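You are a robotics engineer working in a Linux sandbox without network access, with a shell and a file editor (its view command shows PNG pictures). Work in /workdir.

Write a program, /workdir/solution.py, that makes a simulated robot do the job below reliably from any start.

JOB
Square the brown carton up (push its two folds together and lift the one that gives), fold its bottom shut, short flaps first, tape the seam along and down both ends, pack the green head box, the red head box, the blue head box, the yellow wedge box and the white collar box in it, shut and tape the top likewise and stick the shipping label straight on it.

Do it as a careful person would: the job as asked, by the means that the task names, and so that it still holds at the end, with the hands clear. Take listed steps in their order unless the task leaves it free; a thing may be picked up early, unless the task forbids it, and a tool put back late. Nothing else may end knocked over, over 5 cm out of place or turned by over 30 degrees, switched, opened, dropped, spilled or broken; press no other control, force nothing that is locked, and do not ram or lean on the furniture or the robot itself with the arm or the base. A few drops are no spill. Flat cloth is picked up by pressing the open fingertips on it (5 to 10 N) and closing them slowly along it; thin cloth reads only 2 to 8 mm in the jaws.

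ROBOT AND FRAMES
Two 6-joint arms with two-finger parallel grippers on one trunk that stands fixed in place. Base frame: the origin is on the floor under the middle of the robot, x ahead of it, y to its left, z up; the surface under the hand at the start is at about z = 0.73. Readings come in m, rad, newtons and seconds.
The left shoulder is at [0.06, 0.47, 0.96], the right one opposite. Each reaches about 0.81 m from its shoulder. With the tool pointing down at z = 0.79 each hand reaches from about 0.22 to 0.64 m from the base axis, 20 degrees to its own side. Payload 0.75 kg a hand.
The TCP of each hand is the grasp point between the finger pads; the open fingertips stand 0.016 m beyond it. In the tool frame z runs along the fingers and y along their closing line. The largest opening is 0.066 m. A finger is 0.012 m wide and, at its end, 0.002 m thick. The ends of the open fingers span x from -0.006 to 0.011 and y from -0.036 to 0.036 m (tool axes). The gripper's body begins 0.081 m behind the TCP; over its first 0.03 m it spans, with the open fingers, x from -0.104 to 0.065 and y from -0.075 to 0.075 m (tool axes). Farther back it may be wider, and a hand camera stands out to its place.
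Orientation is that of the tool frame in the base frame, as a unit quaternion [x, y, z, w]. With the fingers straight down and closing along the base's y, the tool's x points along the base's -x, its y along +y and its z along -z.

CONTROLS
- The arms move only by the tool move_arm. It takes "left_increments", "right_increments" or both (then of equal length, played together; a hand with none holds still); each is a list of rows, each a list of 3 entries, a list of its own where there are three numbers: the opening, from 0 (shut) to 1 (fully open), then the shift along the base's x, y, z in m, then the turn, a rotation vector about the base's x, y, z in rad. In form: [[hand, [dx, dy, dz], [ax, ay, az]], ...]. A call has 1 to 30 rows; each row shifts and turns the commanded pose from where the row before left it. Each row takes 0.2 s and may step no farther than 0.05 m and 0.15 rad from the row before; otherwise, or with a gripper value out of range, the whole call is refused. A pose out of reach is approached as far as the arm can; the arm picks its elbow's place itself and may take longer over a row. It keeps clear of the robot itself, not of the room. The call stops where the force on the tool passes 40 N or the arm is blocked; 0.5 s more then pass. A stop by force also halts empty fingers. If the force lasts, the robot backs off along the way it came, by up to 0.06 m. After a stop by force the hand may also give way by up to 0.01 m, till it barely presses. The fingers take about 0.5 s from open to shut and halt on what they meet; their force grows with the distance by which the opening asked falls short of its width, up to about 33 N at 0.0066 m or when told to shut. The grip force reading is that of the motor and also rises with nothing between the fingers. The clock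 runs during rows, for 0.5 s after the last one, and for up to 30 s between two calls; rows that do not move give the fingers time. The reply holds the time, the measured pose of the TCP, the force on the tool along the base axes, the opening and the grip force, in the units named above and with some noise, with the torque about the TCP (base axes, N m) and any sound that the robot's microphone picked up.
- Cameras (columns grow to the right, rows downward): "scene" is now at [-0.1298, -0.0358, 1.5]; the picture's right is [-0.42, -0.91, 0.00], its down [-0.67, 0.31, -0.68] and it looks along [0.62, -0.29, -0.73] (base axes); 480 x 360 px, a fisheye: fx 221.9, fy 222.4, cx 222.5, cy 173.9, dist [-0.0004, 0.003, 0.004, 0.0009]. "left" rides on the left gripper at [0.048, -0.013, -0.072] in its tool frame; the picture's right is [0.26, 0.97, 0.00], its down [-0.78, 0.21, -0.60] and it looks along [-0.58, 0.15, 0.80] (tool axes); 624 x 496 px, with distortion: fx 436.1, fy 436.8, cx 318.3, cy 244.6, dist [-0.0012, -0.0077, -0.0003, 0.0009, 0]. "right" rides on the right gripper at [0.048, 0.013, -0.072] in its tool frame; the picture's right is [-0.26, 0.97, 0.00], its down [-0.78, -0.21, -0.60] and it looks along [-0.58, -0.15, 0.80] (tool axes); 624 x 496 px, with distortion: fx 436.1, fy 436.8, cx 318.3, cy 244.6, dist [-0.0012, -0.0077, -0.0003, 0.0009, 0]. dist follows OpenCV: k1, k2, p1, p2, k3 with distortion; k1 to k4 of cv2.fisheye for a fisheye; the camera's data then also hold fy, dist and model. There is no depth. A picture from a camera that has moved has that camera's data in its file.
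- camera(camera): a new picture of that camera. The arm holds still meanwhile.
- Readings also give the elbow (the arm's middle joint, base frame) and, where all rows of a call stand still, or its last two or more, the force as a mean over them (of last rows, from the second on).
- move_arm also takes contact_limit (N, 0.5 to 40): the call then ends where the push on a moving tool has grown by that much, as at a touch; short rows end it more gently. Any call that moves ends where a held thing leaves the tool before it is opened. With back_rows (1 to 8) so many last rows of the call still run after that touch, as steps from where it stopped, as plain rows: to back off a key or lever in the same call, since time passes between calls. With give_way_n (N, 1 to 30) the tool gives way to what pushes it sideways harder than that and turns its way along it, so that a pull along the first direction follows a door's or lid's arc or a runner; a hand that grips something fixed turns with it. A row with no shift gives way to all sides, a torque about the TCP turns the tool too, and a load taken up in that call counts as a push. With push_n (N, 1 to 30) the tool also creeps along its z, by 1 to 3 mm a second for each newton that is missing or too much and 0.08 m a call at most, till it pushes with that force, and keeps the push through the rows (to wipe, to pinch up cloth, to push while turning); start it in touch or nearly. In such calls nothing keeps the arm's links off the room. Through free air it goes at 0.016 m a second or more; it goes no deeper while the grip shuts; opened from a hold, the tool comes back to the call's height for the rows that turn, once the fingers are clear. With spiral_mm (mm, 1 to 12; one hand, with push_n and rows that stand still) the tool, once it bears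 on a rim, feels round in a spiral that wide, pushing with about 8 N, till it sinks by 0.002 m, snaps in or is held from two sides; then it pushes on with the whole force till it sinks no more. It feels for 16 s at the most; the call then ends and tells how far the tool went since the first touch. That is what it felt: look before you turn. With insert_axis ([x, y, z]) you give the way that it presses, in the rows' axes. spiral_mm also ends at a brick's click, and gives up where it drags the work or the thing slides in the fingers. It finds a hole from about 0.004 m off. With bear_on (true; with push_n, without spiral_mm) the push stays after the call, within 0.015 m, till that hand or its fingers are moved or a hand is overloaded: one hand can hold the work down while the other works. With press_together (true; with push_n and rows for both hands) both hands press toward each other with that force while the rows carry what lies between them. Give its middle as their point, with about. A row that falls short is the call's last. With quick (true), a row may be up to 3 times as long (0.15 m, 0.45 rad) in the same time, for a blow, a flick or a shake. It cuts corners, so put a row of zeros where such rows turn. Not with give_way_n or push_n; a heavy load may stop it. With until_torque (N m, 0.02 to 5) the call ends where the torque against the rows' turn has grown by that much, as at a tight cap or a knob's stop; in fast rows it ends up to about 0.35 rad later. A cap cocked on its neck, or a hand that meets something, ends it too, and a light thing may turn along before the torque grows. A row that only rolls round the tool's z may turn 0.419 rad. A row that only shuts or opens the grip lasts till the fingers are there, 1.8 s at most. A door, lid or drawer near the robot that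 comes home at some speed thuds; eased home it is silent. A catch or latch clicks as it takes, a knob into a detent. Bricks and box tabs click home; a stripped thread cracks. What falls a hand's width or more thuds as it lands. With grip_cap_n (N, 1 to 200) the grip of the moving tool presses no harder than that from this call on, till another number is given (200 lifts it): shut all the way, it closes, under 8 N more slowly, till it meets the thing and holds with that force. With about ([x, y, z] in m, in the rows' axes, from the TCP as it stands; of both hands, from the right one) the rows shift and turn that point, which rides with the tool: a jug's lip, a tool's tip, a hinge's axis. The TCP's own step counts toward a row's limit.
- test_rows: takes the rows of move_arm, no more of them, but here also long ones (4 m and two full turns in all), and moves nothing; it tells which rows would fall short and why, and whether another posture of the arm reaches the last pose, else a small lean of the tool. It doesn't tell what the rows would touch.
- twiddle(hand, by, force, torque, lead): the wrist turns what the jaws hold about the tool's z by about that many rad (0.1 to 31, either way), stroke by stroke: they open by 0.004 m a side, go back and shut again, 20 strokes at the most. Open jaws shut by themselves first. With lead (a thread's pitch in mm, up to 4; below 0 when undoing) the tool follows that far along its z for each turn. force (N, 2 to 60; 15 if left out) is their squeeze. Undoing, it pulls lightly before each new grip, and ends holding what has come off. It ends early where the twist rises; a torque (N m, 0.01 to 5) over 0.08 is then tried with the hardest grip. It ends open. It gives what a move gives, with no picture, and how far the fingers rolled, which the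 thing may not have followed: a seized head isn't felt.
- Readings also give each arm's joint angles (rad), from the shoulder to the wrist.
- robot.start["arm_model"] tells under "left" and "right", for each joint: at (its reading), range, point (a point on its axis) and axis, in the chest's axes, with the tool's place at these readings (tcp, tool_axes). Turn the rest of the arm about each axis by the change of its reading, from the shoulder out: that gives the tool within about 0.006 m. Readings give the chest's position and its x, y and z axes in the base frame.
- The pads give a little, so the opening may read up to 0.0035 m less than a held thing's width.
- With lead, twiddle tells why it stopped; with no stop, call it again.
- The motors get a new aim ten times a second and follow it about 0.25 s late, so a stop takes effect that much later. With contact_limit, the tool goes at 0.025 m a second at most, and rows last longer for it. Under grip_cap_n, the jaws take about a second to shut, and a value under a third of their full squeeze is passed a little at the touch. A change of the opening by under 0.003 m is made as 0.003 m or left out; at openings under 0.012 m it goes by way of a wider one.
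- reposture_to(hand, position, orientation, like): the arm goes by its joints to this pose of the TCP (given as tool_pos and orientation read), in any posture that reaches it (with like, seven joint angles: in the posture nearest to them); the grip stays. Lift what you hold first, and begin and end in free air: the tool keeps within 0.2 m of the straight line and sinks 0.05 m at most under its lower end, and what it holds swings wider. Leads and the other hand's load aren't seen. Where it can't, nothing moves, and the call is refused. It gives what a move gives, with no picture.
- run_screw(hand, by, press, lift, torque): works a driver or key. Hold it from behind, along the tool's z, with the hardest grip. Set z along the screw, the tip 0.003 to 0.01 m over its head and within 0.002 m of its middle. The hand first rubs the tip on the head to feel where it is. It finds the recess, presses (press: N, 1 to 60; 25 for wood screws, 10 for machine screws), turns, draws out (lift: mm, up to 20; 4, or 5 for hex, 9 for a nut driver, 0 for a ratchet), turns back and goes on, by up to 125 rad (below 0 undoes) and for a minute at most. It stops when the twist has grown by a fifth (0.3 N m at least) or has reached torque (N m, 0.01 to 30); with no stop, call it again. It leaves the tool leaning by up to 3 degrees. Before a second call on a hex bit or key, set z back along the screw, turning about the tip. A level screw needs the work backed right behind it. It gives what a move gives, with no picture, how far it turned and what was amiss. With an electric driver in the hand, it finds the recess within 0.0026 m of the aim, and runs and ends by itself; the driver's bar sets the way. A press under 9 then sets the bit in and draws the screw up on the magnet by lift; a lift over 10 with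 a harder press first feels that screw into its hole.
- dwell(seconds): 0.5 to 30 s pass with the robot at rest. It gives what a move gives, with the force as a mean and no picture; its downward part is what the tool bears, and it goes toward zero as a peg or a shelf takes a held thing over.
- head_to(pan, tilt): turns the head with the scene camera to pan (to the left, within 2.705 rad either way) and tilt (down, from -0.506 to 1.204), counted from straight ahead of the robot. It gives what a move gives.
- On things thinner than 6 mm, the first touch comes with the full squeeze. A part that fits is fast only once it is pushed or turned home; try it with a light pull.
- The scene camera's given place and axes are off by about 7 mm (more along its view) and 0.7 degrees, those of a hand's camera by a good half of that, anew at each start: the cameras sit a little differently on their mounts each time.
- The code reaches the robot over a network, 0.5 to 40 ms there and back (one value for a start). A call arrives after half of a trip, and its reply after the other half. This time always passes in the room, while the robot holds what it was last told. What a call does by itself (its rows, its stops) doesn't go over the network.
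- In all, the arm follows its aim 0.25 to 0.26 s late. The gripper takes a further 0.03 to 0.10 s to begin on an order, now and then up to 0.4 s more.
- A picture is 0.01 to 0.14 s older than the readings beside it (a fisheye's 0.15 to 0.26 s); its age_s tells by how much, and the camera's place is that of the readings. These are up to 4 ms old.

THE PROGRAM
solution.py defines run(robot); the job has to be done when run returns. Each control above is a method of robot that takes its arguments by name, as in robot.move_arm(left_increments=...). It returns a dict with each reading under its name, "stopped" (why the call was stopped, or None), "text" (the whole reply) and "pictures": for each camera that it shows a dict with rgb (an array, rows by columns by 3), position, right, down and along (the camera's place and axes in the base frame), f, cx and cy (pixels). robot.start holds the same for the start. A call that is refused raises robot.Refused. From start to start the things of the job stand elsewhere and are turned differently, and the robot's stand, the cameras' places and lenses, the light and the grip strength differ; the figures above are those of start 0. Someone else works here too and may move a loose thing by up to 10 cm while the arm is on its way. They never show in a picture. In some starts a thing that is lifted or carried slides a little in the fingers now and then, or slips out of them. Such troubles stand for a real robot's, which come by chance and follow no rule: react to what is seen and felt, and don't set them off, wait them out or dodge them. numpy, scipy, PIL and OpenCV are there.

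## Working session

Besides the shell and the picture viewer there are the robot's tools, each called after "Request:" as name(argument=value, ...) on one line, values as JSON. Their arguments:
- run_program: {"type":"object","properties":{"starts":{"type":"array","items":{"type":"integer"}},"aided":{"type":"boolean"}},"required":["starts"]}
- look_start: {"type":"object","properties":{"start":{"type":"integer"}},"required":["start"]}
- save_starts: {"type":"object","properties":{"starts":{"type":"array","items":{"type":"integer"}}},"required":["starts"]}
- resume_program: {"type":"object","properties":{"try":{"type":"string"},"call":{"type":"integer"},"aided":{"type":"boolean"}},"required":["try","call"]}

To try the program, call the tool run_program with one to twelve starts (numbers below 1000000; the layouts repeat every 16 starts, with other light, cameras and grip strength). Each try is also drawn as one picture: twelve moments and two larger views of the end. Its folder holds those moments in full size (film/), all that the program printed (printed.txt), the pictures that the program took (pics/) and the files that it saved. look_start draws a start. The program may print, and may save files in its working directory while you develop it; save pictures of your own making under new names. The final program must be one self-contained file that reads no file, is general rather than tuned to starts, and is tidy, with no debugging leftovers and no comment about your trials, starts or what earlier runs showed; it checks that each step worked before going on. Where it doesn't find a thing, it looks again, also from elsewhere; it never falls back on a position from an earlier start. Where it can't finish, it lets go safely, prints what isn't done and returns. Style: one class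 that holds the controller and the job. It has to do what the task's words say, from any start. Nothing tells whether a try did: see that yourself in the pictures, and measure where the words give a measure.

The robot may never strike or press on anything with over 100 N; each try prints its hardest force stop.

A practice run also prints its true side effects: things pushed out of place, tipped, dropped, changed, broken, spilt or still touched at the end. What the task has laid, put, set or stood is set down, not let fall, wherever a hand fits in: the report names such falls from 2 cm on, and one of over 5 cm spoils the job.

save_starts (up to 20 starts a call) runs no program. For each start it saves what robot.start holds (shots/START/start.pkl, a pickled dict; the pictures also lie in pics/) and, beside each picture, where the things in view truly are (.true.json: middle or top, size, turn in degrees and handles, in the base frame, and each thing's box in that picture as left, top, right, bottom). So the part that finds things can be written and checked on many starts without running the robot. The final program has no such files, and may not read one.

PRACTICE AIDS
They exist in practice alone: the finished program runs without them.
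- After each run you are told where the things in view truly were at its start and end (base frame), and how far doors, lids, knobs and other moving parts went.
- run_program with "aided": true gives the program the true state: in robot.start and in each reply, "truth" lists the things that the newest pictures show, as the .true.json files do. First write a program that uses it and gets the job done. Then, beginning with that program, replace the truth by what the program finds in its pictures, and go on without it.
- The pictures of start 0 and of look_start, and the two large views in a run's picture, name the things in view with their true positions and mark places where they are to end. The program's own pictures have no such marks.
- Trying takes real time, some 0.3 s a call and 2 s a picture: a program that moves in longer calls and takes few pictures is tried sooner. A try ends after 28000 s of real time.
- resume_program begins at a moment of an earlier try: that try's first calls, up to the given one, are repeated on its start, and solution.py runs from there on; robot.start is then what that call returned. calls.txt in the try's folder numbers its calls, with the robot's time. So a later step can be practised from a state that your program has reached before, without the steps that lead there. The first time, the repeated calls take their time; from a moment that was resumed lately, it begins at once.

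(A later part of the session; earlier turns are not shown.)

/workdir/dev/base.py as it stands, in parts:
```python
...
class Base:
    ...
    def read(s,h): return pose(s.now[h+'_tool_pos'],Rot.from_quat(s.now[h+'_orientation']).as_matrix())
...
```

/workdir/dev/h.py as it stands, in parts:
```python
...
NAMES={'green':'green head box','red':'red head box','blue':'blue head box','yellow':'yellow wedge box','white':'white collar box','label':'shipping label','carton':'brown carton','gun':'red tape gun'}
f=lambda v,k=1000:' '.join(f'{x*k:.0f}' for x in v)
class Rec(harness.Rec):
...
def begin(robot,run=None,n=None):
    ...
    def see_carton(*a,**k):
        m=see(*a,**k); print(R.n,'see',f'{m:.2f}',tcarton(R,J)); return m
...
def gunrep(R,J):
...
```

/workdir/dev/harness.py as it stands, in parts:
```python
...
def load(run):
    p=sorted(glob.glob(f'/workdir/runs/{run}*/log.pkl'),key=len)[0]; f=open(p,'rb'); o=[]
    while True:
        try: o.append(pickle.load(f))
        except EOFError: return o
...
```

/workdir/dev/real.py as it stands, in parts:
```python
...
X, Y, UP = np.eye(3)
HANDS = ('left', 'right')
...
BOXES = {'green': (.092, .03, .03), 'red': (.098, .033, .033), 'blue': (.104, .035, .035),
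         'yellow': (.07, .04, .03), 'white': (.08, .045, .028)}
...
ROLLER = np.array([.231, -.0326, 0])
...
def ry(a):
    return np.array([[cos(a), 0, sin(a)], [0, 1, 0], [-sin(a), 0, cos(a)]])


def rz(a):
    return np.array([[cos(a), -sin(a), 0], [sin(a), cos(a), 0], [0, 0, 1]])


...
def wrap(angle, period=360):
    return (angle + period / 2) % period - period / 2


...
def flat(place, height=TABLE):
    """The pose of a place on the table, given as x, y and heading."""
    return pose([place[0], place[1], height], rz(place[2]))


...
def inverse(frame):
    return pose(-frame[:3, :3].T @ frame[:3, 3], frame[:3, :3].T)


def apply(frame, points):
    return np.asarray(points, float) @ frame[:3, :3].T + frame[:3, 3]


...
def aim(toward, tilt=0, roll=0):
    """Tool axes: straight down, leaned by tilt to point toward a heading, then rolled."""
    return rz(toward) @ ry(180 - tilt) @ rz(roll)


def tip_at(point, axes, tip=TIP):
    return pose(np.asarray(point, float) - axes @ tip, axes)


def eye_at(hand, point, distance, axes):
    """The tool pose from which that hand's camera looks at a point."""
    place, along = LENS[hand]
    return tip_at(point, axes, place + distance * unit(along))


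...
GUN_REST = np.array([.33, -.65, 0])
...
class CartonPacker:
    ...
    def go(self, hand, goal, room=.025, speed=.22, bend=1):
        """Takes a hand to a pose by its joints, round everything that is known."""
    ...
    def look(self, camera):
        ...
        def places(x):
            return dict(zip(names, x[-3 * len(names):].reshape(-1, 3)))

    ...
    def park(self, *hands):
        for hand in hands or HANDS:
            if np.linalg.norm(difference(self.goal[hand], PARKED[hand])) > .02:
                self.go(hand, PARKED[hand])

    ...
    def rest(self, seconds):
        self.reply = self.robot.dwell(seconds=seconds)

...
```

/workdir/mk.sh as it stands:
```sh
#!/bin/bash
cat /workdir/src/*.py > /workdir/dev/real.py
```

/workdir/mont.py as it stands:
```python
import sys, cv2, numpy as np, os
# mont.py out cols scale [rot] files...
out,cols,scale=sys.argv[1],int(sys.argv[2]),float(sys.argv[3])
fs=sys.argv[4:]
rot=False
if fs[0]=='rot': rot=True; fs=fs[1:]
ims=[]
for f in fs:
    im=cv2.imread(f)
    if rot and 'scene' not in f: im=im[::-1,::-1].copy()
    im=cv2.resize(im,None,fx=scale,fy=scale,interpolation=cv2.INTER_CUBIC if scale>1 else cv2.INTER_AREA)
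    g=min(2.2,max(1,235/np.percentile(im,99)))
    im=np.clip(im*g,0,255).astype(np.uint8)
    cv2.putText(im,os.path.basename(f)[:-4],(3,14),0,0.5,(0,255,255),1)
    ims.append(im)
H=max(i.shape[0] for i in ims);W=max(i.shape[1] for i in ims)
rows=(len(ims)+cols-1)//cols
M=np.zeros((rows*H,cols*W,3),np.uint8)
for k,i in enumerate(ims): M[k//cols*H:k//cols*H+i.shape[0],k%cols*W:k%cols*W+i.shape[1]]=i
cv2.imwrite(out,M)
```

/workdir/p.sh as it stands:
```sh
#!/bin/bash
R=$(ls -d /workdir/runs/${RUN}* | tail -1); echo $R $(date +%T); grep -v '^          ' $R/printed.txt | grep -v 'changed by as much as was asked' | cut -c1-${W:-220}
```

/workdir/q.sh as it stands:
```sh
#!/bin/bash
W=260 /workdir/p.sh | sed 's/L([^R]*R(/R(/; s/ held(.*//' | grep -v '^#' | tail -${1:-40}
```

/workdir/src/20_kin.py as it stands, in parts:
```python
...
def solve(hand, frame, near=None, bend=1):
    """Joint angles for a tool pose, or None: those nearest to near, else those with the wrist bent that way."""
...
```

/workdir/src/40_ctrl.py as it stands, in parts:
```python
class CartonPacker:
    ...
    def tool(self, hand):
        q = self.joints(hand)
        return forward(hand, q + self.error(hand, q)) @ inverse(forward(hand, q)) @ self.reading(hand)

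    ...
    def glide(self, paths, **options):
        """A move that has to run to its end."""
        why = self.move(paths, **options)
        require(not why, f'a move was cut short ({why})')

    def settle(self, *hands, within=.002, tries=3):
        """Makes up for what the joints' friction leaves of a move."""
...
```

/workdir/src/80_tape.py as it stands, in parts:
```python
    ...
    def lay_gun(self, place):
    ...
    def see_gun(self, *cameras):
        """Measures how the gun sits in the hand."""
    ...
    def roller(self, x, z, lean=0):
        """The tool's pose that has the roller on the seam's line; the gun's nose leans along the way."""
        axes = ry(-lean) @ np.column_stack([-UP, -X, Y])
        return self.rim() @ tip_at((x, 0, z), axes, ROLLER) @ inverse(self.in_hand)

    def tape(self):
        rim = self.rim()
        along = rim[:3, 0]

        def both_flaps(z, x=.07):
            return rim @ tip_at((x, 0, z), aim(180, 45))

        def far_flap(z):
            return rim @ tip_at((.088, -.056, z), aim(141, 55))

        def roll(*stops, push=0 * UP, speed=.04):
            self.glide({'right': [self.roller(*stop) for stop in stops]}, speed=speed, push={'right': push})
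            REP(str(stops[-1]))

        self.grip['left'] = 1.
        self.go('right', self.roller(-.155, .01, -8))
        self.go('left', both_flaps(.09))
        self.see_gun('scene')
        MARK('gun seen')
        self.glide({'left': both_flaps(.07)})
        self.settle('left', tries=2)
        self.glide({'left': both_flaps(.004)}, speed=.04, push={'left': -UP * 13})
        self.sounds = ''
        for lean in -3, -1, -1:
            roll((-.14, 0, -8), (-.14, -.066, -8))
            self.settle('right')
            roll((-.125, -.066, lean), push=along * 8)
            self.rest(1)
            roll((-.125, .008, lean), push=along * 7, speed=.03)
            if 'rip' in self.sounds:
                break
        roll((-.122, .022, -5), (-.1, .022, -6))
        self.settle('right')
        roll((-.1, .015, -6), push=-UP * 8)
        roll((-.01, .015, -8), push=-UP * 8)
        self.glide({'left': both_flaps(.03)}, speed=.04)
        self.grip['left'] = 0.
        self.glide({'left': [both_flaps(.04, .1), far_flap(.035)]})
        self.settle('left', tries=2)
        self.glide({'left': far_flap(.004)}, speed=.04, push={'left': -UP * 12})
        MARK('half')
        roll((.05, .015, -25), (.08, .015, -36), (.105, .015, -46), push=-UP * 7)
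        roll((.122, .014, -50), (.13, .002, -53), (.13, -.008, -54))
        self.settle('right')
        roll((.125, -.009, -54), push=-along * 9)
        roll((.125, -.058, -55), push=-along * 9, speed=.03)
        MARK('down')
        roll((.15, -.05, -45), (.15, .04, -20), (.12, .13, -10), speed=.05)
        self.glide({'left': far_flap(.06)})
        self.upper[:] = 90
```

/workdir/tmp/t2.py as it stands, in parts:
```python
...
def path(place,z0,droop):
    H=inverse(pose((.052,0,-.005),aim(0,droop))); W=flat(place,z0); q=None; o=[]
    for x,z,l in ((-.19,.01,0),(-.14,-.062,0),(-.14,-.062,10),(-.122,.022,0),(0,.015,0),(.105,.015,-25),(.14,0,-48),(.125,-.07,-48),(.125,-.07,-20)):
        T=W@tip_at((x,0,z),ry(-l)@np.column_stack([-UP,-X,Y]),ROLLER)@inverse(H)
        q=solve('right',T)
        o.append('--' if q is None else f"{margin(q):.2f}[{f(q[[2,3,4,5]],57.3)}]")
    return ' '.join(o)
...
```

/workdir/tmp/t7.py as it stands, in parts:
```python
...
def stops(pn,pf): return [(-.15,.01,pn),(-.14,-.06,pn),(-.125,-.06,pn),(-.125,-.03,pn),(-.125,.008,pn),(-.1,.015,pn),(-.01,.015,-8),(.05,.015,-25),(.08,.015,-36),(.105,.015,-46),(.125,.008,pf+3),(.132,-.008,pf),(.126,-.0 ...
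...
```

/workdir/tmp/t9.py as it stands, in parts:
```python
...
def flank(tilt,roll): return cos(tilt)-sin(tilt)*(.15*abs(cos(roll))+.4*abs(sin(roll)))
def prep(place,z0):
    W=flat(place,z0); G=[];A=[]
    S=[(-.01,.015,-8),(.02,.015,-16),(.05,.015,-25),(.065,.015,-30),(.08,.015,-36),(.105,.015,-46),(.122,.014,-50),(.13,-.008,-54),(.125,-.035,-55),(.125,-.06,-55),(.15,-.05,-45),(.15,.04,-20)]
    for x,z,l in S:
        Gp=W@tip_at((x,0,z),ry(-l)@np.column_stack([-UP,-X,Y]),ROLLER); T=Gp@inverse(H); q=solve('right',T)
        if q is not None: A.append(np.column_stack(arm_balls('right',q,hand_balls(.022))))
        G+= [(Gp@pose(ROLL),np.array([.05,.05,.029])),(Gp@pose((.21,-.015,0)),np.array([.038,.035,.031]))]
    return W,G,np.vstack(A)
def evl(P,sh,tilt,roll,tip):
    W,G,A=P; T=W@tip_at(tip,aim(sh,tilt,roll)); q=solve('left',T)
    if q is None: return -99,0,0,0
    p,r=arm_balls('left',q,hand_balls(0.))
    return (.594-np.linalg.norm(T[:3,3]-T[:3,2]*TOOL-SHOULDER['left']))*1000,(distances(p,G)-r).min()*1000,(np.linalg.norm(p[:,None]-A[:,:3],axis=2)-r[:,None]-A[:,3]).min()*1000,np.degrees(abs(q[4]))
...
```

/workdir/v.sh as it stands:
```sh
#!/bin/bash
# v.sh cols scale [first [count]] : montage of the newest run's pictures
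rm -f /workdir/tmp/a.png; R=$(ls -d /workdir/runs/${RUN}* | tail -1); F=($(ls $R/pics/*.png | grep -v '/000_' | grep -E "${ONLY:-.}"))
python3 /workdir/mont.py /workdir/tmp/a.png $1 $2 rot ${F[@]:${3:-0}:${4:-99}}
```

Request:
resume_program(try="076_start1", call=248, aided=true)

```text
start 1: the program ran to its end; ended at 462 s after 29 calls; force stops 0; side effects: order carton back bottom is still touched; order carton front bottom is still touched; order gun is still touched; picture: runs/077_start1/film.png
truly, at the start (base frame, m): brown carton middle [0.399, -0.112, 0.732], turned -81.0 degrees; green head box middle [0.565, 0.11, 0.745], turned -137.0 degrees; brown carton inside top [0.357, -0.118, 0.808], turned -81.0 degrees; red head box middle [0.257, 0.096, 0.746], turned 177.0 degrees; blue head box middle [0.283, 0.256, 0.747], turned -116.0 degrees; yellow wedge box middle [0.432, 0.091, 0.745], turned -81.0 degrees; white collar box middle [0.49, 0.265, 0.744], turned -105.0 degrees; shipping label middle [0.575, -0.041, 0.805], turned -110.0 degrees; brown carton back wall middle [0.423, -0.26, 0.741], turned to 178.0 degrees (shut 90.0, open 0.0); brown carton back bottom flap middle [0.338, -0.273, 0.741], turned to 0.0 degrees (shut 90.0, open 0.0); brown carton front bottom flap middle [0.314, -0.125, 0.732], turned to 0.0 degrees (shut 90.0, open 0.0); brown carton left wall middle [0.393, -0.077, 0.738], turned to 2.0 degrees (shut 90.0, open 0.0); brown carton left bottom flap middle [0.312, -0.09, 0.738], turned to 0.0 degrees (shut 90.0, open 0.0); brown carton back top flap middle [0.508, -0.246, 0.741], turned to 0.0 degrees (shut 90.0, open 0.0); brown carton front top flap middle [0.484, -0.098, 0.732], turned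 to 0.0 degrees (shut 90.0, open 0.0); brown carton left top flap middle [0.475, -0.064, 0.738], turned to 0.0 degrees (shut 90.0, open 0.0)
truly, at the end (base frame, m): brown carton middle [0.228, -0.243, 0.854], turned -78.0 degrees; brown carton inside top [0.303, -0.226, 0.896], turned -78.0 degrees; red head box middle [0.349, 0.185, 0.746], turned -150.0 degrees; blue head box middle [0.283, 0.256, 0.747], turned -116.0 degrees; yellow wedge box middle [0.448, 0.16, 0.745], turned -120.0 degrees; white collar box middle [0.49, 0.265, 0.744], turned -105.0 degrees; shipping label middle [0.575, -0.041, 0.805], turned -110.0 degrees; brown carton left bottom flap middle [0.287, -0.158, 0.895], turned to 95.3 degrees (shut 90.0, open 0.0); brown carton left wall middle [0.281, -0.12, 0.854], turned to 87.4 degrees (shut 90.0, open 0.0); red tape gun middle [0.335, -0.366, 1.029], turned -73.0 degrees; brown carton front bottom flap middle [0.266, -0.234, 0.902], turned to 90.4 degrees (shut 90.0, open 0.0); brown carton back bottom flap middle [0.343, -0.225, 0.902], turned to 90.5 degrees (shut 90.0, open 0.0); brown carton back wall middle [0.38, -0.217, 0.854], turned to 92.6 degrees (shut 90.0, open 0.0); brown carton left top flap middle [0.281, -0.12, 0.771], turned to 0.0 degrees (shut 90.0, open 0.0); brown carton right bottom flap middle [0.321, -0.302, 0.893], turned to 97.1 degrees (shut 90.0, open 0.0); brown carton front top flap middle [0.229, -0.243, 0.768], turned to 0.3 degrees (shut 90.0, open 0.0)
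truly, parts that move: brown carton back wall turns from 90 (shut) to 0 (open) degrees: 178 at the start, 89.7 to 178 on the way, 92.6 at the end; brown carton back bottom flap turns from 90 (shut) to 0 (open) degrees: 0 at the start, 0 to 90.5 on the way, 90.5 at the end; brown carton front bottom flap turns from 90 (shut) to 0 (open) degrees: 0 at the start, 0 to 90.4 on the way, 90.4 at the end; brown carton left wall turns from 90 (shut) to 0 (open) degrees: 2 at the start, 2 to 90.3 on the way, 87.4 at the end; brown carton left bottom flap turns from 90 (shut) to 0 (open) degrees: 0 at the start, 0 to 95.4 on the way, 95.3 at the end; brown carton back top flap turns from 90 (shut) to 0 (open) degrees: 0 at the start, 0 to 0 on the way, 0 at the end; brown carton front top flap turns from 90 (shut) to 0 (open) degrees: 0 at the start, 0 to 1.3 on the way, 0.3 at the end; brown carton left top flap turns from 90 (shut) to 0 (open) degrees: 0 at the start, 0 to 0 on the way, 0 at the end
01], [0.0, 1.0, -0.0001], [-0.0001, 0.0001, 1.0]] | head pan, tilt: [-0.4, 1.0] | stops so far: 2, the hardest at 40 N
271 up R(350 -347 1061) e(-4 16 -4) F(0 -4 -8) w23 | roller(-127 -0 -21) psi-11 ax(-2 100 0) est-true(16 3 1) held(46 0 -5 a-1 -38 -5)
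   [272] heard rip
   [273] heard snap
275 touch R(354 -365 1014) e(-1 -2 -1) F(-1 -2 -5) w22 | roller(-127 -3 -69) psi-6 ax(-0 100 -2) est-true(3 5 2) held(45 0 -5 a-1 -39 -1)
276 push 7 R(351 -354 1011) e(-3 9 -4) F(-1 -6 -6) w22 | roller(-128 1 -73) psi-9 ax(-4 100 0) est-true(10 3 3) held(45 1 -5 a1 -38 -4)
    31, 1.236] | right joints allow a turn about the tool's z of: [5.236, -0.698] | chest position: [-0.0002, 0.0001, 0.9599] | chest axes: [[1.0, 0.0, 0.0001], [0.0, 1.0, -0.0001], [-0.0001, 0.0001, 1.0]] | head pan, tilt: [-0.4, 1.0] | stops so far: 2, the hardest at 40 N
   [277] heard rip
277 up R(348 -335 1065) e(-6 28 -1) F(0 -6 -7) w24 | roller(-126 -4 -19) psi-14 ax(-1 100 -2) est-true(26 4 2) held(44 -0 -5 a-2 -39 -8)
                                                                                                                                                                                                                                                                                                                                                                                                                                                                                                                                                                                                                                                                                                                                                                                                                                                                                                                                                                                                                                                                                                                                                                                                                                                                                                                                                                                                                                                                                                                                                            .
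```

```bash
cd /workdir; W=230 ./p.sh
```

```text
/workdir/runs/077_start1 16:37:49
== ready @254 t=421.0 real=21
254 ready R(358 -375 1016) e(1 -1 1) F(1 -0 -3) w22 | roller(-142 -2 -64) psi-7 ax(-1 100 0) est-true(1 2 -1) held(48 0 -4 a0 -38 -1)
255 touch R(355 -368 1013) e(1 -5 -1) F(-2 -3 -5) w22 | roller(-127 -1 -66) psi-5 ax(1 100 -0) est-true(-0 3 -2) held(48 -0 -4 a-0 -38 -0)
256 push 2 R(355 -367 1013) e(0 -3 -2) F(-1 -3 -5) w22 | roller(-127 2 -67) psi-5 ax(-1 100 2) est-true(-1 0 -1) held(48 0 -4 a1 -37 -0)
    1, 1.2322] | right joints allow a turn about the tool's z of: [5.411, -0.698] | chest position: [-0.0002, 0.0001, 0.9599] | chest axes: [[1.0, 0.0, 0.0002], [0.0, 1.0, -0.0001], [-0.0002, 0.0001, 1.0]] | head pan, tilt: [-0.4,
257 up R(354 -360 1064) e(-0 4 -2) F(0 -4 -7) w22 | roller(-127 -2 -16) psi-7 ax(3 100 0) est-true(4 3 -1) held(48 -0 -4 a-2 -38 -1)
262 touch R(355 -366 1013) e(0 -3 -2) F(-1 -4 -4) w22 | roller(-128 -1 -68) psi-5 ax(1 100 -0) est-true(1 2 -1) held(47 0 -4 a-1 -38 -0)
263 push 3.5 R(354 -363 1012) e(-0 0 -2) F(-1 -6 -4) w22 | roller(-126 0 -68) psi-6 ax(-2 100 0) est-true(1 0 -1) held(47 0 -5 a1 -38 -1)
    88, 1.233] | right joints allow a turn about the tool's z of: [5.236, -0.698] | chest position: [-0.0002, 0.0001, 0.9599] | chest axes: [[1.0, 0.0, 0.0001], [0.0, 1.0, -0.0001], [-0.0001, 0.0001, 1.0]] | head pan, tilt: [-0.4,
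264 up R(352 -355 1062) e(-2 9 -4) F(2 -4 -7) w22 | roller(-128 -1 -19) psi-9 ax(-1 100 0) est-true(9 2 -0) held(47 0 -4 a-0 -38 -3)
269 touch R(353 -366 1012) e(-1 -3 -3) F(-0 -3 -5) w22 | roller(-127 2 -69) psi-5 ax(-2 100 0) est-true(3 1 0) held(47 0 -5 a1 -38 -1)
270 push 5 R(352 -360 1009) e(-3 3 -5) F(-1 -6 -6) w22 | roller(-126 0 -72) psi-7 ax(3 100 0) est-true(3 4 0) held(46 0 -4 a-2 -38 -1)
    51, 1.234] | right joints allow a turn about the tool's z of: [5.236, -0.698] | chest position: [-0.0002, 0.0001, 0.9599] | chest axes: [[1.0, 0.0, 0.0001], [0.0, 1.0, -0.0001], [-0.0001, 0.0001, 1.0]] | head pan, tilt: [-0.4,
271 up R(350 -347 1061) e(-4 16 -4) F(0 -4 -8) w23 | roller(-127 -0 -21) psi-11 ax(-2 100 0) est-true(16 3 1) held(46 0 -5 a-1 -38 -5)
   [272] heard rip
   [273] heard snap
275 touch R(354 -365 1014) e(-1 -2 -1) F(-1 -2 -5) w22 | roller(-127 -3 -69) psi-6 ax(-0 100 -2) est-true(3 5 2) held(45 0 -5 a-1 -39 -1)
276 push 7 R(351 -354 1011) e(-3 9 -4) F(-1 -6 -6) w22 | roller(-128 1 -73) psi-9 ax(-4 100 0) est-true(10 3 3) held(45 1 -5 a1 -38 -4)
    31, 1.236] | right joints allow a turn about the tool's z of: [5.236, -0.698] | chest position: [-0.0002, 0.0001, 0.9599] | chest axes: [[1.0, 0.0, 0.0001], [0.0, 1.0, -0.0001], [-0.0001, 0.0001, 1.0]] | head pan, tilt: [-0.4,
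   [277] heard rip
277 up R(348 -335 1065) e(-6 28 -1) F(0 -6 -7) w24 | roller(-126 -4 -19) psi-14 ax(-1 100 -2) est-true(26 4 2) held(44 -0 -5 a-2 -39 -8)
```

```bash
cd /workdir/tmp; cat > g1.py <<'E'
import sys; sys.path.insert(0,'/workdir/dev')
from h import *
for p in sorted(glob.glob('/workdir/runs/05[3-6]*_start*'))+['/workdir/runs/077_start1','/workdir/runs/052_start0']:
    try: L=load(os.path.basename(p))
    except Exception as e: continue
    print(os.path.basename(p),[ (h[0],round(np.median(v),1)) for h in HANDS if (v:=[r[h+'_grip_force'] for n,k,kw,r in L if h+'_width' in r and .015<r[h+'_width']<.05 and r[h+'_grip_force']>10])],end='; ')
E
python3 g1.py; echo; for r in 072 073 075; do grep -E "roller" ../runs/${r}_start1/printed.txt | sed 's/L([^R]*R(/R(/; s/R([^)]*) //' | tail -n +2 | head -16 | cut -c1-170; done;  grep -E "^2(68|69|75|76|80)" ../runs/076_start1/printed.txt | cut -c1-250
```

```text
053_start0 []; 053_start1 []; 053_start2 []; 053_start3 []; 054_start10 []; 054_start11 []; 054_start12 []; 054_start13 []; 054_start14 []; 054_start15 []; 054_start4 []; 054_start5 []; 054_start6 []; 054_start7 []; 054_start8 []; 054_start9 []; 055_start1 []; 055_start14 [('l', np.float64(33.0))]; 055_start4 [('l', np.float64(28.1)), ('r', np.float64(28.1))]; 055_start5 [('l', np.float64(33.1))]; 056_start1 [('l', np.float64(24.0))]; 056_start4 [('l', np.float64(28.0)), ('r', np.float64(28.0))]; 077_start1 [('r', np.float64(23.9))]; 052_start0 [('l', np.float64(33.0))]; 
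249 (-0.14, -0.062, -7) e(2 3 5) F(0 1 -1) w22 | roller(-135 -6 -56) psi-7 ax(-2 100 -2) est-true(-0 2 -1) held(49 0 -3 a1 -38 -0)
251 (-0.125, -0.062, -7) e(-2 5 0) F(0 -6 -6) w24 | roller(-127 1 -61) psi-11 ax(0 100 -0) est-true(16 2 0) held(48 3 -3 a-2 -38 -6)
253 (-0.125, 0.008, -7) e(-3 9 1) F(1 -0 -7) w24 | roller(-122 -2 9) psi-10 ax(-2 100 -2) est-true(17 6 0) held(49 2 -3 a-2 -39 -6)
254 (-0.1, 0.022, -7) e(-0 -3 0) F(-1 -2 -7) w22 | roller(-107 -6 21) psi-9 ax(2 100 -3) est-true(5 8 1) held(46 0 -4 a-1 -40 -1)
256 (-0.1, 0.015, -7) e(1 1 4) F(2 1 13) w22 | roller(-104 -3 16) psi-9 ax(-3 100 -2) est-true(5 -1 2) held(45 0 -5 a1 -38 -2)
257 (-0.01, 0.015) e(1 -3 3) F(-1 -4 7) w22 | roller(-12 5 16) psi-0 ax(-3 100 2) est-true(-0 -7 1) held(46 -0 -6 a2 -36 -1)
261 (0.105, 0.015, -25) e(1 -4 -1) F(0 -5 3) w22 | roller(93 10 17) psi-28 ax(3 100 4) est-true(8 -9 -3) held(47 -0 -6 a-1 -35 -3)
262 (0.132, -0.008, -52) e(-0 -2 2) F(1 -8 -5) w22 | roller(132 10 -9) psi-51 ax(5 100 -0) est-true(2 -5 -3) held(48 -3 -6 a-1 -36 0)
264 (0.125, -0.009, -53) e(-0 1 -1) F(-0 13 -3) w22 | roller(129 10 -14) psi-52 ax(5 100 0) est-true(-2 -6 2) held(47 -3 -7 a-0 -36 2)
265 (0.125, -0.025, -54) e(1 -1 2) F(-1 2 -2) w22 | roller(131 11 -30) psi-51 ax(6 100 -0) est-true(-6 -7 5) held(47 -3 -7 a0 -36 3)
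266 (0.125, -0.06, -55) e(1 -1 1) F(0 2 -2) w23 | roller(130 11 -66) psi-53 ax(7 100 0) est-true(-6 -6 5) held(47 -3 -7 a-0 -36 4)
267 (0.16, 0.0, -35) e(-0 3 -3) F(1 8 -3) w23 | roller(173 8 -9) psi-32 ax(4 100 2) est-true(-8 -5 3) held(47 -2 -6 a1 -36 3)
268 (0.15, 0.04, -20) e(-1 3 -3) F(1 7 -2) w22 | roller(162 1 33) psi-18 ax(3 100 -2) est-true(-7 2 1) held(47 -2 -5 a0 -38 3)
269 (0.12, 0.08, -10) e(-0 3 -2) F(0 5 -3) w22 | roller(131 4 75) psi-8 ax(-0 100 -0) est-true(-7 0 -0) held(47 -1 -5 a2 -38 2)
274 laid e(5 -1 3) F(1 0 1) w22 | roller(-513 -136 -145) psi-86 ax(-0 -2 100) est-true(3 18 -77) held(48 -0 -2 a-0 -12 -1)
265 (0.125, -0.022, -55) e(5 -5 1) F(-1 5 -1) w24 | roller(131 11 -33) psi-50 ax(11 99 -2) est-true(-13 -8 13) held(45 -4 -7 a-1 -35 7)
266 (0.125, -0.035, -55) e(6 -5 -0) F(-1 3 -1) w24 | roller(130 10 -47) psi-50 ax(11 99 -2) est-true(-12 -7 13) held(46 -4 -7 a-1 -35 7)
267 (0.125, -0.048, -55) e(6 -5 0) F(0 3 -1) w24 | roller(130 10 -60) psi-50 ax(11 99 -2) est-true(-12 -7 13) held(46 -4 -7 a-1 -35 7)
268 (0.125, -0.058, -55) e(6 -5 -0) F(-0 4 -2) w24 | roller(130 10 -70) psi-50 ax(12 99 -2) est-true(-12 -8 12) held(46 -4 -7 a-1 -35 7)
269 (0.125, -0.055, -46) e(7 -6 -4) F(-1 11 -3) w24 | roller(132 10 -69) psi-41 ax(13 99 -0) est-true(-17 -8 13) held(46 -4 -7 a-1 -34 8)
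270 (0.125, -0.055, -38) e(2 -1 0) F(-2 13 -0) w24 | roller(138 8 -64) psi-33 ax(9 100 -0) est-true(-18 -6 10) held(46 -4 -6 a0 -35 8)
271 (0.125, -0.055, -30) e(2 -0 3) F(-2 13 2) w25 | roller(148 6 -57) psi-23 ax(10 100 -0) est-true(-24 -5 7) held(47 -4 -6 a-0 -35 9)
272 (0.125, -0.055, -22) e(5 -0 8) F(0 12 5) w25 | roller(157 7 -49) psi-12 ax(13 99 3) est-true(-35 -11 3) held(48 -3 -5 a-1 -32 12)
273 (0.15, -0.05, -30) e(0 1 -0) F(-1 -6 -4) w23 | roller(172 -1 -59) psi-24 ax(6 100 -2) est-true(-16 3 5) held(47 -2 -5 a1 -38 6)
274 (0.15, 0.04, -20) e(-1 2 -4) F(-0 0 -6) w23 | roller(167 0 30) psi-16 ax(6 100 -2) est-true(-12 4 3) held(46 -1 -5 a-0 -38 5)
275 (0.12, 0.13, -10) e(-1 2 -4) F(0 1 -6) w22 | roller(129 4 121) psi-9 ax(6 100 0) est-true(-5 1 2) held(46 -1 -5 a-0 -38 2)
249 (-0.14, -0.062, -7) e(3 1 5) F(0 -0 -2) w22 | roller(-137 -6 -56) psi-7 ax(-2 100 -2) est-true(-1 2 -1) held(49 0 -4 a1 -38 -0)
252 (-0.125, -0.062, -7) e(-4 7 -0) F(-1 -6 -6) w24 | roller(-127 2 -62) psi-11 ax(-3 100 0) est-true(17 3 1) held(49 3 -4 a-1 -38 -6)
254 (-0.125, 0.008, -7) e(-5 10 0) F(0 -2 -6) w24 | roller(-123 3 8) psi-11 ax(-6 100 0) est-true(18 3 1) held(48 2 -4 a-0 -38 -7)
255 (-0.1, 0.022, -7) e(-2 -2 -1) F(-1 -3 -7) w22 | roller(-108 -5 19) psi-9 ax(-1 100 -3) est-true(7 9 2) held(46 0 -4 a-0 -40 -2)
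257 (-0.1, 0.015, -7) e(1 -0 4) F(2 -1 10) w22 | roller(-106 -8 17) psi-9 ax(1 100 -3) est-true(5 4 3) held(45 -0 -4 a-1 -38 -1)
258 (-0.01, 0.015, -8) e(2 -3 3) F(1 -4 8) w22 | roller(-15 3 16) psi-9 ax(-0 100 2) est-true(2 -5 2) held(46 0 -5 a0 -36 -1)
262 (0.105, 0.015, -46) e(0 -2 -3) F(1 -7 -1) w22 | roller(98 11 16) psi-48 ax(2 100 4) est-true(7 -5 -4) held(47 -0 -6 a-0 -36 -2)
263 (0.13, -0.008, -54) e(-0 -1 4) F(-0 -5 -3) w22 | roller(129 6 -4) psi-54 ax(1 100 -0) est-true(2 -3 -2) held(47 -2 -7 a-0 -37 -0)
266 (0.125, -0.009, -54) e(5 -3 -6) F(-1 12 -3) w24 | roller(129 7 -23) psi-49 ax(7 100 -2) est-true(-11 -7 13) held(45 -4 -7 a-1 -35 7)
267 (0.125, -0.058, -55) e(6 -6 -2) F(-1 6 -2) w24 | roller(129 5 -72) psi-49 ax(6 100 -2) est-true(-14 -5 16) held(45 -4 -8 a0 -36 8)
268 (0.12, 0.13, -10) e(-1 0 -7) F(0 1 -6) w22 | roller(122 4 120) psi-10 ax(2 100 0) est-true(-4 1 3) held(45 -1 -5 a-1 -38 2)
273 laid e(5 -1 2) F(2 0 0) w22 | roller(-500 -205 -145) psi-83 ax(-2 -2 100) est-true(1 21 -76) held(44 -1 -3 a-1 -12 -1)
268 (-0.1, 0.015, -6) L(288 -158 908) e(0 2 2) F(-1 1 18) w65 R(351 -335 1106) e(3 0 9) F(2 0 17) w22 | roller(-109 -13 16) psi-8 ax(0 100 -5) est-true(8 5 7) held(39 -1 -6 a-1 -39 -2)
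269 (-0.01, 0.015, -8) L(288 -158 908) e(-0 2 2) F(-1 4 19) w65 R(331 -245 1101) e(3 -4 4) F(1 -4 11) w24 | roller(-47 -2 16) psi-18 ax(-9 100 2) est-true(30 -4 3) held(41 -0 -5 a2 -37 -10)
275 (0.105, 0.015, -46) L(340 -131 909) e(1 0 3) F(2 -2 19) w0 R(276 -21 1054) e(-2 -2 -9) F(-0 -6 -2) w24 | roller(85 6 16) psi-52 ax(-3 100 4) est-true(22 3 -11) held(41 -1 -7 a-1 -39 -7)
276 (0.13, -0.008, -54) L(340 -131 909) e(1 0 3) F(1 -2 19) w0 R(264 26 1030) e(-5 1 6) F(0 -1 -1) w22 | roller(128 4 -3) psi-54 ax(0 100 -3) est-true(8 -0 -1) held(41 -3 -8 a-2 -38 -0)
280 (0.125, -0.009, -54) L(338 -121 869) e(-0 9 -36) F(0 -1 -0) w0 R(291 2 1019) e(22 -16 -4) F(-1 9 1) w22 | roller(131 0 -5) psi-57 ax(22 98 2) est-true(6 -11 -1) held(40 -4 -8 a-1 -35 -0)
```

```bash
cd /workdir/tmp; sed -i 's/S=\[(-.01.*/S=[(-.01,.015,6),(.02,.015,6),(.05,.015,6),(.08,.015,4),(.108,.015,0),(.122,.02,-18),(.131,.01,-36),(.133,-.008,-54),(.125,-.035,-55),(.125,-.06,-55),(.15,-.05,-45),(.15,.04,-20)]/' t9.py; cat > t10.py <<'E'
from t9 import *
for place,z0 in (((.304,-.229,102),.902),):
  P=prep(place,z0)
  for tip in ((.088,-.056),(.075,-.056),(.06,-.056),(.075,-.048),(.06,-.048),(.088,-.048),(.088,-.042)):
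    res=[]
    for sh,tilt,roll in itertools.product(range(132,157,3),range(46,67,3),(-20,-10,0,10,20)):
        if flank(tilt,roll)>.33:
            e=evl(P,sh,tilt,roll,(*tip,.002)); res.append((min(e[0]/1.5,e[1],e[2]/2),sh,tilt,roll,round(flank(tilt,roll),2),np.round(e)))
    res.sort(key=lambda r:-r[0]); print(tip,res[0][1:],res[1][1:])
for place,z0 in ((BOTTOM_TAPING,.902),(TOP_TAPING,.828)):
  for x,l in ((-.1,0),(-.1,4),(-.07,6),(-.04,8),(.108,0)):
    T=flat(place,z0)@tip_at((x,0,.015),ry(-l)@np.column_stack([-UP,-X,Y]),ROLLER)@inverse(H); print(x,l,np.degrees(solve('right',T)).round())
E
python3 t10.py
```

```text
(0.088, -0.056) (141, 61, 0, 0.35, array([24., 15., 48., 63.])) (141, 58, 10, 0.35, array([21., 15., 44., 63.]))
(0.075, -0.056) (144, 61, 0, 0.35, array([22.,  9., 54., 60.])) (141, 61, 0, 0.35, array([13., 15., 57., 64.]))
(0.06, -0.056) (144, 61, 0, 0.35, array([ 8.,  9., 59., 61.])) (147, 61, 0, 0.35, array([17.,  4., 57., 57.]))
(0.075, -0.048) (141, 61, 0, 0.35, array([16.,  7., 53., 63.])) (141, 58, 10, 0.35, array([13.,  5., 43., 63.]))
(0.06, -0.048) (141, 61, 0, 0.35, array([ 3.,  7., 54., 65.])) (144, 61, 0, 0.35, array([12.,  1., 52., 60.]))
(0.088, -0.048) (138, 61, 0, 0.35, array([19., 13., 46., 66.])) (138, 58, 10, 0.35, array([16., 12., 42., 66.]))
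(0.088, -0.042) (135, 61, 0, 0.35, array([12.,  7., 47., 69.])) (138, 61, 0, 0.35, array([21.,  7., 42., 65.]))
-0.1 0 [  34.  -42.  133.  -26.   42. -147.]
-0.1 4 [  25.  -44.  134.  -13.   39. -158.]
-0.07 6 [  33.  -43.  134.  -21.   39. -146.]
-0.04 8 [  40.  -41.  133.  -28.   40. -134.]
0.108 0 [  75.  -12.  111.  -52.   64. -100.]
-0.1 0 [  33.  -37.  144.  -37.   27. -134.]
-0.1 4 [  25.  -38.  146.  -20.   22. -150.]
-0.07 6 [  32.  -37.  145.  -32.   23. -134.]
-0.04 8 [  39.  -35.  145.  -41.   25. -119.]
0.108 0 [ 74.  -7. 120. -60.  54. -87.]
```

```bash
cd /workdir/tmp; python3 - <<'E'
s=open('/workdir/src/80_tape.py').read()
i=s.index("    def tape(self):")
s=s[:i]+'''    def tape(self):
        """Lays one strip up the right end, along the seam and down the left end."""
        rim = self.rim()
        along = rim[:3, 0]

        def both_flaps(z, x=.07):
            return rim @ tip_at((x, 0, z), aim(180, 45))

        def far_flap(z):
            return rim @ tip_at((.084, -.048, z), aim(139, 59))

        def roll(*stops, push=0 * UP, speed=.04):
            self.glide({'right': [self.roller(*stop) for stop in stops]}, speed=speed, push={'right': push})
            REP(str(stops[-1]))

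        self.grip['left'] = 1.
        self.go('right', self.roller(-.155, .01, -8))
        self.go('left', both_flaps(.09))
        self.see_gun('scene')
        MARK('gun seen')
        self.glide({'left': both_flaps(.07)})
        self.settle('left', tries=2)
        self.glide({'left': both_flaps(.004)}, speed=.04, push={'left': -UP * 16})
        self.sounds = ''
        for force in 13, 16:
            roll((-.142, 0, -8), (-.142, -.064, -8))
            self.settle('right')
            roll((-.125, -.064, -5), push=along * force)
            self.rest(1)
            roll((-.125, -.008, -5), push=along * force, speed=.03)
            roll((-.127, .008, -5), push=along * 4, speed=.03)
            if 'rip' in self.sounds:
                break
        roll((-.12, .024, -3), (-.098, .024, 2))
        self.settle('right')
        roll((-.098, .016, 2), push=-UP * 7)
        roll((-.07, .016, 6), (-.01, .016, 6), push=-UP * 7)
        self.glide({'left': both_flaps(.03)}, speed=.04)
        self.grip['left'] = 0.
        self.glide({'left': [both_flaps(.04, .1), far_flap(.035)]})
        self.settle('left', tries=2)
        self.glide({'left': far_flap(.004)}, speed=.04, push={'left': -UP * 18})
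        MARK('half')
        roll((.07, .016, 6), (.108, .016, 0), push=-UP * 7)
        roll((.122, .021, -18), (.132, .01, -36), (.134, -.008, -54))
        self.settle('right')
        roll((.127, -.009, -54), push=-along * 8.5)
        roll((.127, -.058, -55), push=-along * 8.5, speed=.03)
        MARK('down')
        roll((.15, -.05, -45), (.15, .04, -20), (.12, .13, -10), speed=.05)
        self.glide({'left': far_flap(.06)})
        self.upper[:] = 90
'''
open('/workdir/src/80_tape.py','w').write(s)
E
cd ..; ./mk.sh; cat >> dev/h.py <<'E'
def boxes(R,J):
    for k in BOXES:
        t=R.T().get(NAMES[k])
        if t and t['centre'][0]<.42 and abs(t['centre'][1]+.075)<.12: print('    ',k,f(apply(inverse(J.rim()),t['centre'])),round(wrap(t['yaw']-J.places['carton'][2],180)),t['tilt'])
def ends(J):
    W=J.rim(); J.grip['left']=J.grip['right']=1
    J.go('left',eye_at('left',apply(W,(.11,0,-.02)),.2,W[:3,:3]@aim(180,25))); J.look('left')
    J.go('right',eye_at('right',apply(W,(-.11,0,-.02)),.2,W[:3,:3]@aim(0,25))); J.look('right')
E
cat > dev/x.py <<'E'
from h import *
def run(robot):
    R,J,mark,rep=begin(robot,'076_start1',243)
    J.tape(); mark('taped')
    J.lay_gun(GUN_REST); J.grip['left']=1; J.park('left'); J.see_carton()
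    ends(J); mark('end')
E
python3 dev/dr.py
```

```text
dry ok 90.3

tight tape:1545/go:808 left 0.05 [62. 32. 79. 15. -9. 16.]
```

Request:
resume_program(try="076_start1", call=243, aided=true)

```text
start 1: the program ran to its end; ended at 495 s after 44 calls; force stops 0; side effects: none; picture: runs/078_start1/film.png
truly, at the start (base frame, m): brown carton middle [0.399, -0.112, 0.732], turned -81.0 degrees; green head box middle [0.565, 0.11, 0.745], turned -137.0 degrees; brown carton inside top [0.357, -0.118, 0.808], turned -81.0 degrees; red head box middle [0.257, 0.096, 0.746], turned 177.0 degrees; blue head box middle [0.283, 0.256, 0.747], turned -116.0 degrees; yellow wedge box middle [0.432, 0.091, 0.745], turned -81.0 degrees; white collar box middle [0.49, 0.265, 0.744], turned -105.0 degrees; shipping label middle [0.575, -0.041, 0.805], turned -110.0 degrees; brown carton back wall middle [0.423, -0.26, 0.741], turned to 178.0 degrees (shut 90.0, open 0.0); brown carton back bottom flap middle [0.338, -0.273, 0.741], turned to 0.0 degrees (shut 90.0, open 0.0); brown carton front bottom flap middle [0.314, -0.125, 0.732], turned to 0.0 degrees (shut 90.0, open 0.0); brown carton left wall middle [0.393, -0.077, 0.738], turned to 2.0 degrees (shut 90.0, open 0.0); brown carton left bottom flap middle [0.312, -0.09, 0.738], turned to 0.0 degrees (shut 90.0, open 0.0); brown carton back top flap middle [0.508, -0.246, 0.741], turned to 0.0 degrees (shut 90.0, open 0.0); brown carton front top flap middle [0.484, -0.098, 0.732], turned to 0.0 degrees (shut 90.0, open 0.0); brown carton left top flap middle [0.475, -0.064, 0.738], turned to 0.0 degrees (shut 90.0, open 0.0)
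truly, at the end (base frame, m): brown carton middle [0.228, -0.243, 0.854], turned -78.0 degrees; green head box middle [0.551, 0.11, 0.745], turned 150.0 degrees; brown carton inside top [0.303, -0.227, 0.896], turned -78.0 degrees; red head box middle [0.349, 0.185, 0.746], turned -150.0 degrees; blue head box middle [0.283, 0.256, 0.747], turned -116.0 degrees; yellow wedge box middle [0.448, 0.16, 0.745], turned -120.0 degrees; white collar box middle [0.49, 0.265, 0.744], turned -105.0 degrees; shipping label middle [0.575, -0.041, 0.805], turned -110.0 degrees; brown carton right wall middle [0.327, -0.339, 0.854], turned to 87.4 degrees (shut 90.0, open 0.0); brown carton left wall middle [0.28, -0.12, 0.854], turned to 87.4 degrees (shut 90.0, open 0.0); brown carton left bottom flap middle [0.287, -0.158, 0.895], turned to 95.3 degrees (shut 90.0, open 0.0); brown carton right bottom flap middle [0.321, -0.302, 0.893], turned to 97.1 degrees (shut 90.0, open 0.0); brown carton right top flap middle [0.327, -0.339, 0.772], turned to -0.0 degrees (shut 90.0, open 0.0); brown carton left top flap middle [0.28, -0.12, 0.772], turned to 0.0 degrees (shut 90.0, open 0.0); brown carton front bottom flap middle [0.265, -0.235, 0.902], turned to 90.3 degrees (shut 90.0, open 0.0); brown carton back bottom flap middle [0.342, -0.225, 0.902], turned to 90.5 degrees (shut 90.0, open 0.0)
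truly, parts that move: brown carton back wall turns from 90 (shut) to 0 (open) degrees: 178 at the start, 89.7 to 178 on the way, 92.6 at the end; brown carton back bottom flap turns from 90 (shut) to 0 (open) degrees: 0 at the start, 0 to 90.5 on the way, 90.5 at the end; brown carton front bottom flap turns from 90 (shut) to 0 (open) degrees: 0 at the start, 0 to 90.5 on the way, 90.3 at the end; brown carton left wall turns from 90 (shut) to 0 (open) degrees: 2 at the start, 2 to 90.3 on the way, 87.4 at the end; brown carton left bottom flap turns from 90 (shut) to 0 (open) degrees: 0 at the start, 0 to 95.4 on the way, 95.3 at the end; brown carton back top flap turns from 90 (shut) to 0 (open) degrees: 0 at the start, 0 to 0.9 on the way, 0.9 at the end; brown carton front top flap turns from 90 (shut) to 0 (open) degrees: 0 at the start, 0 to 1.3 on the way, 0.6 at the end; brown carton left top flap turns from 90 (shut) to 0 (open) degrees: 0 at the start, 0 to 0 on the way, 0 at the end
-0) est-true(1 -8 2) held(44 -3 -9 a-0 -36 1)
272 (0.127, -0.009, -54) L(333 -136 911) e(1 0 5) F(2 -2 28) w0 R(276 16 1018) e(7 -4 -5) F(-0 13 -3) w23 | roller(130 6 -25) psi-49 ax(8 100 -2) est-true(-13 -9 16) held(43 -4 -9 a-1 -35 8)
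273 (0.127, -0.058, -55) L(333 -136 911) e(1 0 5) F(1 -1 28) w0 R(278 16 969) e(9 -6 -3) F(-0 -0 -2) w23 | roller(128 5 -74) psi-49 ax(10 99 -3) est-true(-12 -9 18) held(42 -4 -9 a-2 -35 9)
== down @273 t=457.1 real=152
   [274] heard snap
274 (0.12, 0.13, -10) L(333 -136 911) e(1 0 5) F(0 -1 28) w0 R(297 -107 1206) e(-1 2 -5) F(-1 -1 -7) w23 | roller(143 5 122) psi-4 ax(6 100 2) est-true(-23 -4 3) held(43 -1 -7 a-1 -36 8)
== taped @275 t=465.3 real=171
279 laid L(333 -136 963) e(1 1 1) F(2 -3 -1) w0 R(389 -652 741) e(5 -2 2) F(1 0 0) w22 | roller(-503 -173 -147) psi-81 ax(-6 -2 100) est-true(5 23 -75) held(41 -2 -5 a-4 -12 1)
283 see 0.94 true(303 -230 854 h102 c87 t0) b[90 97 90 ?] err(-0 1 -0 h-0) est c94 [90 90 90 90]
== end @287 t=495.0 real=230
                                                                                                                                                                                                                                                                                                                                                                                                                                                                                                                                                                                                                                                                                                                                                                                                                                                                                                                                                                                                                                                                                                                                                                                                                                                                                                                                                                                                                                                                                                                                                            .
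```

```bash
cd /workdir; W=250 ./p.sh | sed 's/L([^)]*) /L /; s/R([^)]*) /R /; s/ax([^)]*) //' | cut -c1-190; ./v.sh 2 .7 2
```

```text
/workdir/runs/078_start1 16:47:13
248 see gun roller(-156 -6 20) psi-8 est-true(1 -0 -1) held(48 -0 -4 a2 -37 -1) in hand -7 -0 -2 0 -27 -0
== gun seen @248 t=413.6 real=36
253 (-0.142, -0.064, -8) L e(0 3 3) F(-0 4 24) w65 R e(1 3 5) F(-0 1 -2) w22 | roller(-136 -7 -58) psi-7 est-true(-1 2 -1) held(48 0 -4 a-0 -38 0)
255 (-0.125, -0.064, -5) L e(0 3 3) F(-2 6 26) w65 R e(-4 11 -2) F(2 -7 -4) w25 | roller(-127 6 -67) psi-11 est-true(29 -4 3) held(47 4 -4 a2 -36 -11)
   [257] heard rip
257 (-0.125, -0.008, -5) L e(0 3 3) F(-1 4 24) w65 R e(-6 15 -1) F(2 -5 -8) w25 | roller(-127 17 -9) psi-12 est-true(37 -13 2) held(48 3 -4 a4 -33 -14)
258 (-0.127, 0.008, -5) L e(0 3 3) F(-0 3 22) w65 R e(-2 5 -1) F(0 -1 -6) w22 | roller(-126 1 4) psi-7 est-true(11 1 4) held(44 1 -5 a1 -38 -4)
259 (-0.098, 0.024, 2) L e(0 3 3) F(0 2 22) w65 R e(1 -3 -1) F(2 1 -3) w22 | roller(-108 -2 17) psi-1 est-true(6 3 5) held(43 -0 -6 a2 -39 -3)
   [261] heard snap, rip
261 (-0.098, 0.016, 2) L e(0 3 3) F(-1 2 21) w65 R e(1 -1 6) F(2 -1 10) w22 | roller(-103 -1 16) psi1 est-true(5 -5 6) held(42 -1 -7 a3 -37 -3)
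   [262] heard rip, rip
262 (-0.01, 0.016, 6) L e(0 3 3) F(-1 3 23) w65 R e(1 -3 3) F(0 -4 5) w22 | roller(-7 9 16) psi7 est-true(-4 -14 3) held(43 1 -8 a5 -35 -1)
== half @267 t=441.9 real=106
   [268] heard rip, rip, rip
268 (0.108, 0.016, 0) L e(1 0 5) F(2 -2 28) w0 R e(0 -1 -0) F(-1 -3 2) w22 | roller(117 10 13) psi3 est-true(-6 -10 3) held(42 0 -8 a3 -35 1)
269 (0.134, -0.008, -54) L e(1 0 5) F(1 -3 27) w0 R e(1 -3 4) F(0 -8 -5) w22 | roller(134 8 -9) psi-52 est-true(1 -8 2) held(44 -3 -9 a-0 -36 1)
272 (0.127, -0.009, -54) L e(1 0 5) F(2 -2 28) w0 R e(7 -4 -5) F(-0 13 -3) w23 | roller(130 6 -25) psi-49 est-true(-13 -9 16) held(43 -4 -9 a-1 -35 8)
273 (0.127, -0.058, -55) L e(1 0 5) F(1 -1 28) w0 R e(9 -6 -3) F(-0 -0 -2) w23 | roller(128 5 -74) psi-49 est-true(-12 -9 18) held(42 -4 -9 a-2 -35 9)
== down @273 t=457.1 real=152
   [274] heard snap
274 (0.12, 0.13, -10) L e(1 0 5) F(0 -1 28) w0 R e(-1 2 -5) F(-1 -1 -7) w23 | roller(143 5 122) psi-4 est-true(-23 -4 3) held(43 -1 -7 a-1 -36 8)
== taped @275 t=465.3 real=171
279 laid L e(1 1 1) F(2 -3 -1) w0 R e(5 -2 2) F(1 0 0) w22 | roller(-503 -173 -147) psi-81 est-true(5 23 -75) held(41 -2 -5 a-4 -12 1)
283 see 0.94 true(303 -230 854 h102 c87 t0) b[90 97 90 ?] err(-0 1 -0 h-0) est c94 [90 90 90 90]
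== end @287 t=495.0 real=230
```

View /workdir/tmp/a.png

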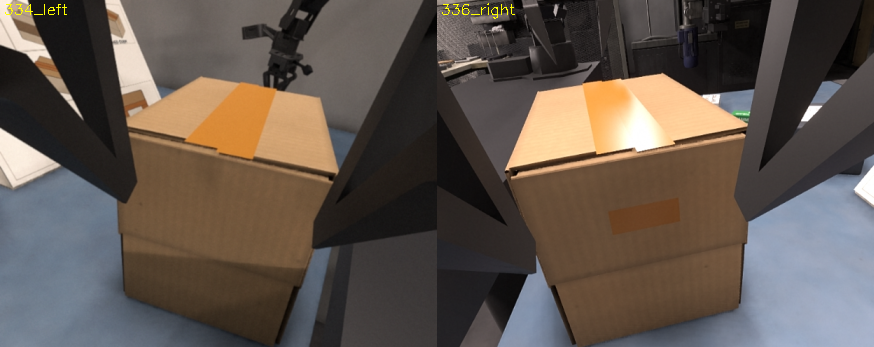

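```bash
cd /workdir; for r in 072 073; do grep -E "heard" runs/${r}_start1/printed.txt | tr -d '\n'; echo; done; grep -E "^25[57]" runs/078_start1/printed.txt | sed 's/.*| //'; cat > dev/x.py <<'E'
from h import *
def run(robot):
    R,J,mark,rep=begin(robot,'077_start1',254)
    rim=J.rim(); along=rim[:3,0]
    def at(x,z,l,yaw=0): 
        return rim@tip_at((x,0,z),rz(yaw)@ry(-l)@np.column_stack([-UP,-X,Y]),ROLLER)@inverse(J.in_hand)
    def free():
        if 'rip' in J.sounds: J.glide({'right':[at(-.15,0,-8),at(-.15,.07,-10)]},speed=.1)
        J.sounds=''
    for yaw in (0,-5,5,10,-10):
        J.glide({'right':at(-.142,-.04,-8,yaw)},speed=.1); J.settle('right')
        for F in (3,5,7,9,12):
            J.glide({'right':at(-.126,-.04,-7,yaw)},speed=.03,push={'right':along*F},wait=2)
            if F in(7,12) or 'rip' in J.sounds: print(yaw,F,gunrep(R,J),f(J.reply['right_wrist_force'],1))
            if 'rip' in J.sounds: break
        J.glide({'right':at(-.142,-.04,-8,yaw)},speed=.05); free()
    J.glide({'right':[at(-.15,.04,-8),at(-.06,.04,-8),at(-.06,.028,-8)]},speed=.1)
    for z in np.arange(.026,.004,-.0015):
        J.glide({'right':at(-.06,z,-8)},wait=3); print(round(z*1000,1),gunrep(R,J)[:22],np.round(J.reply['right_wrist_force'],1),f(J.tool('right')[:3,3],10000))
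        if 'rip' in J.sounds: break
E
python3 dev/dr.py
```

```text
   [253] heard rip   [256] heard rip   [257] heard rip, rip   [261] heard rip, rip, rip   [262] heard rip   [264] heard rip   [271] heard snap
   [264] heard rip   [275] heard snap
roller(-127 6 -67) psi-11 ax(-9 100 4) est-true(29 -4 3) held(47 4 -4 a2 -36 -11)
roller(-127 17 -9) psi-12 ax(-15 99 9) est-true(37 -13 2) held(48 3 -4 a4 -33 -14)
Traceback (most recent call last):
  File "/workdir/dev/dr.py", line 41, in <module>
    with contextlib.redirect_stdout(b): x.run(D)
                                        ~~~~~^^^
  File "/workdir/dev/x.py", line 11, in run
    J.glide({'right':at(-.142,-.04,-8,yaw)},speed=.1); J.settle('right')
    ~~~~~~~^^^^^^^^^^^^^^^^^^^^^^^^^^^^^^^^^^^^^^^^^^
  File "/workdir/dev/real.py", line 741, in glide
    why = self.move(paths, **options)
  File "/workdir/dev/real.py", line 734, in move
    why = self.play(rows, **options)
  File "/workdir/dev/real.py", line 682, in play
    self.reply = self.robot.move_arm(**{hand + '_increments': r for hand, r in rows.items()}, **options)
                 ~~~~~~~~~~~~~~~~~~~^^^^^^^^^^^^^^^^^^^^^^^^^^^^^^^^^^^^^^^^^^^^^^^^^^^^^^^^^^^^^^^^^^^^
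  File "/workdir/dev/h.py", line 14, in call
    r=fn(**kw); s.n+=1
  File "/workdir/dev/dr.py", line 20, in move_arm
    assert q is not None and margin(q)>-.05,('DRY out of reach',where,h,i,T[:3,3],None if q is None else np.degrees(q).round())
           ^^^^^^^^^^^^^^^^^^^^^^^^^^^^^^^^
AssertionError: ('DRY out of reach', '', 'right', 0, array([ 0.346, -0.368,  1.066]), array([  23.,  -42.,  141.,  -13.,   26., -180.]))
```

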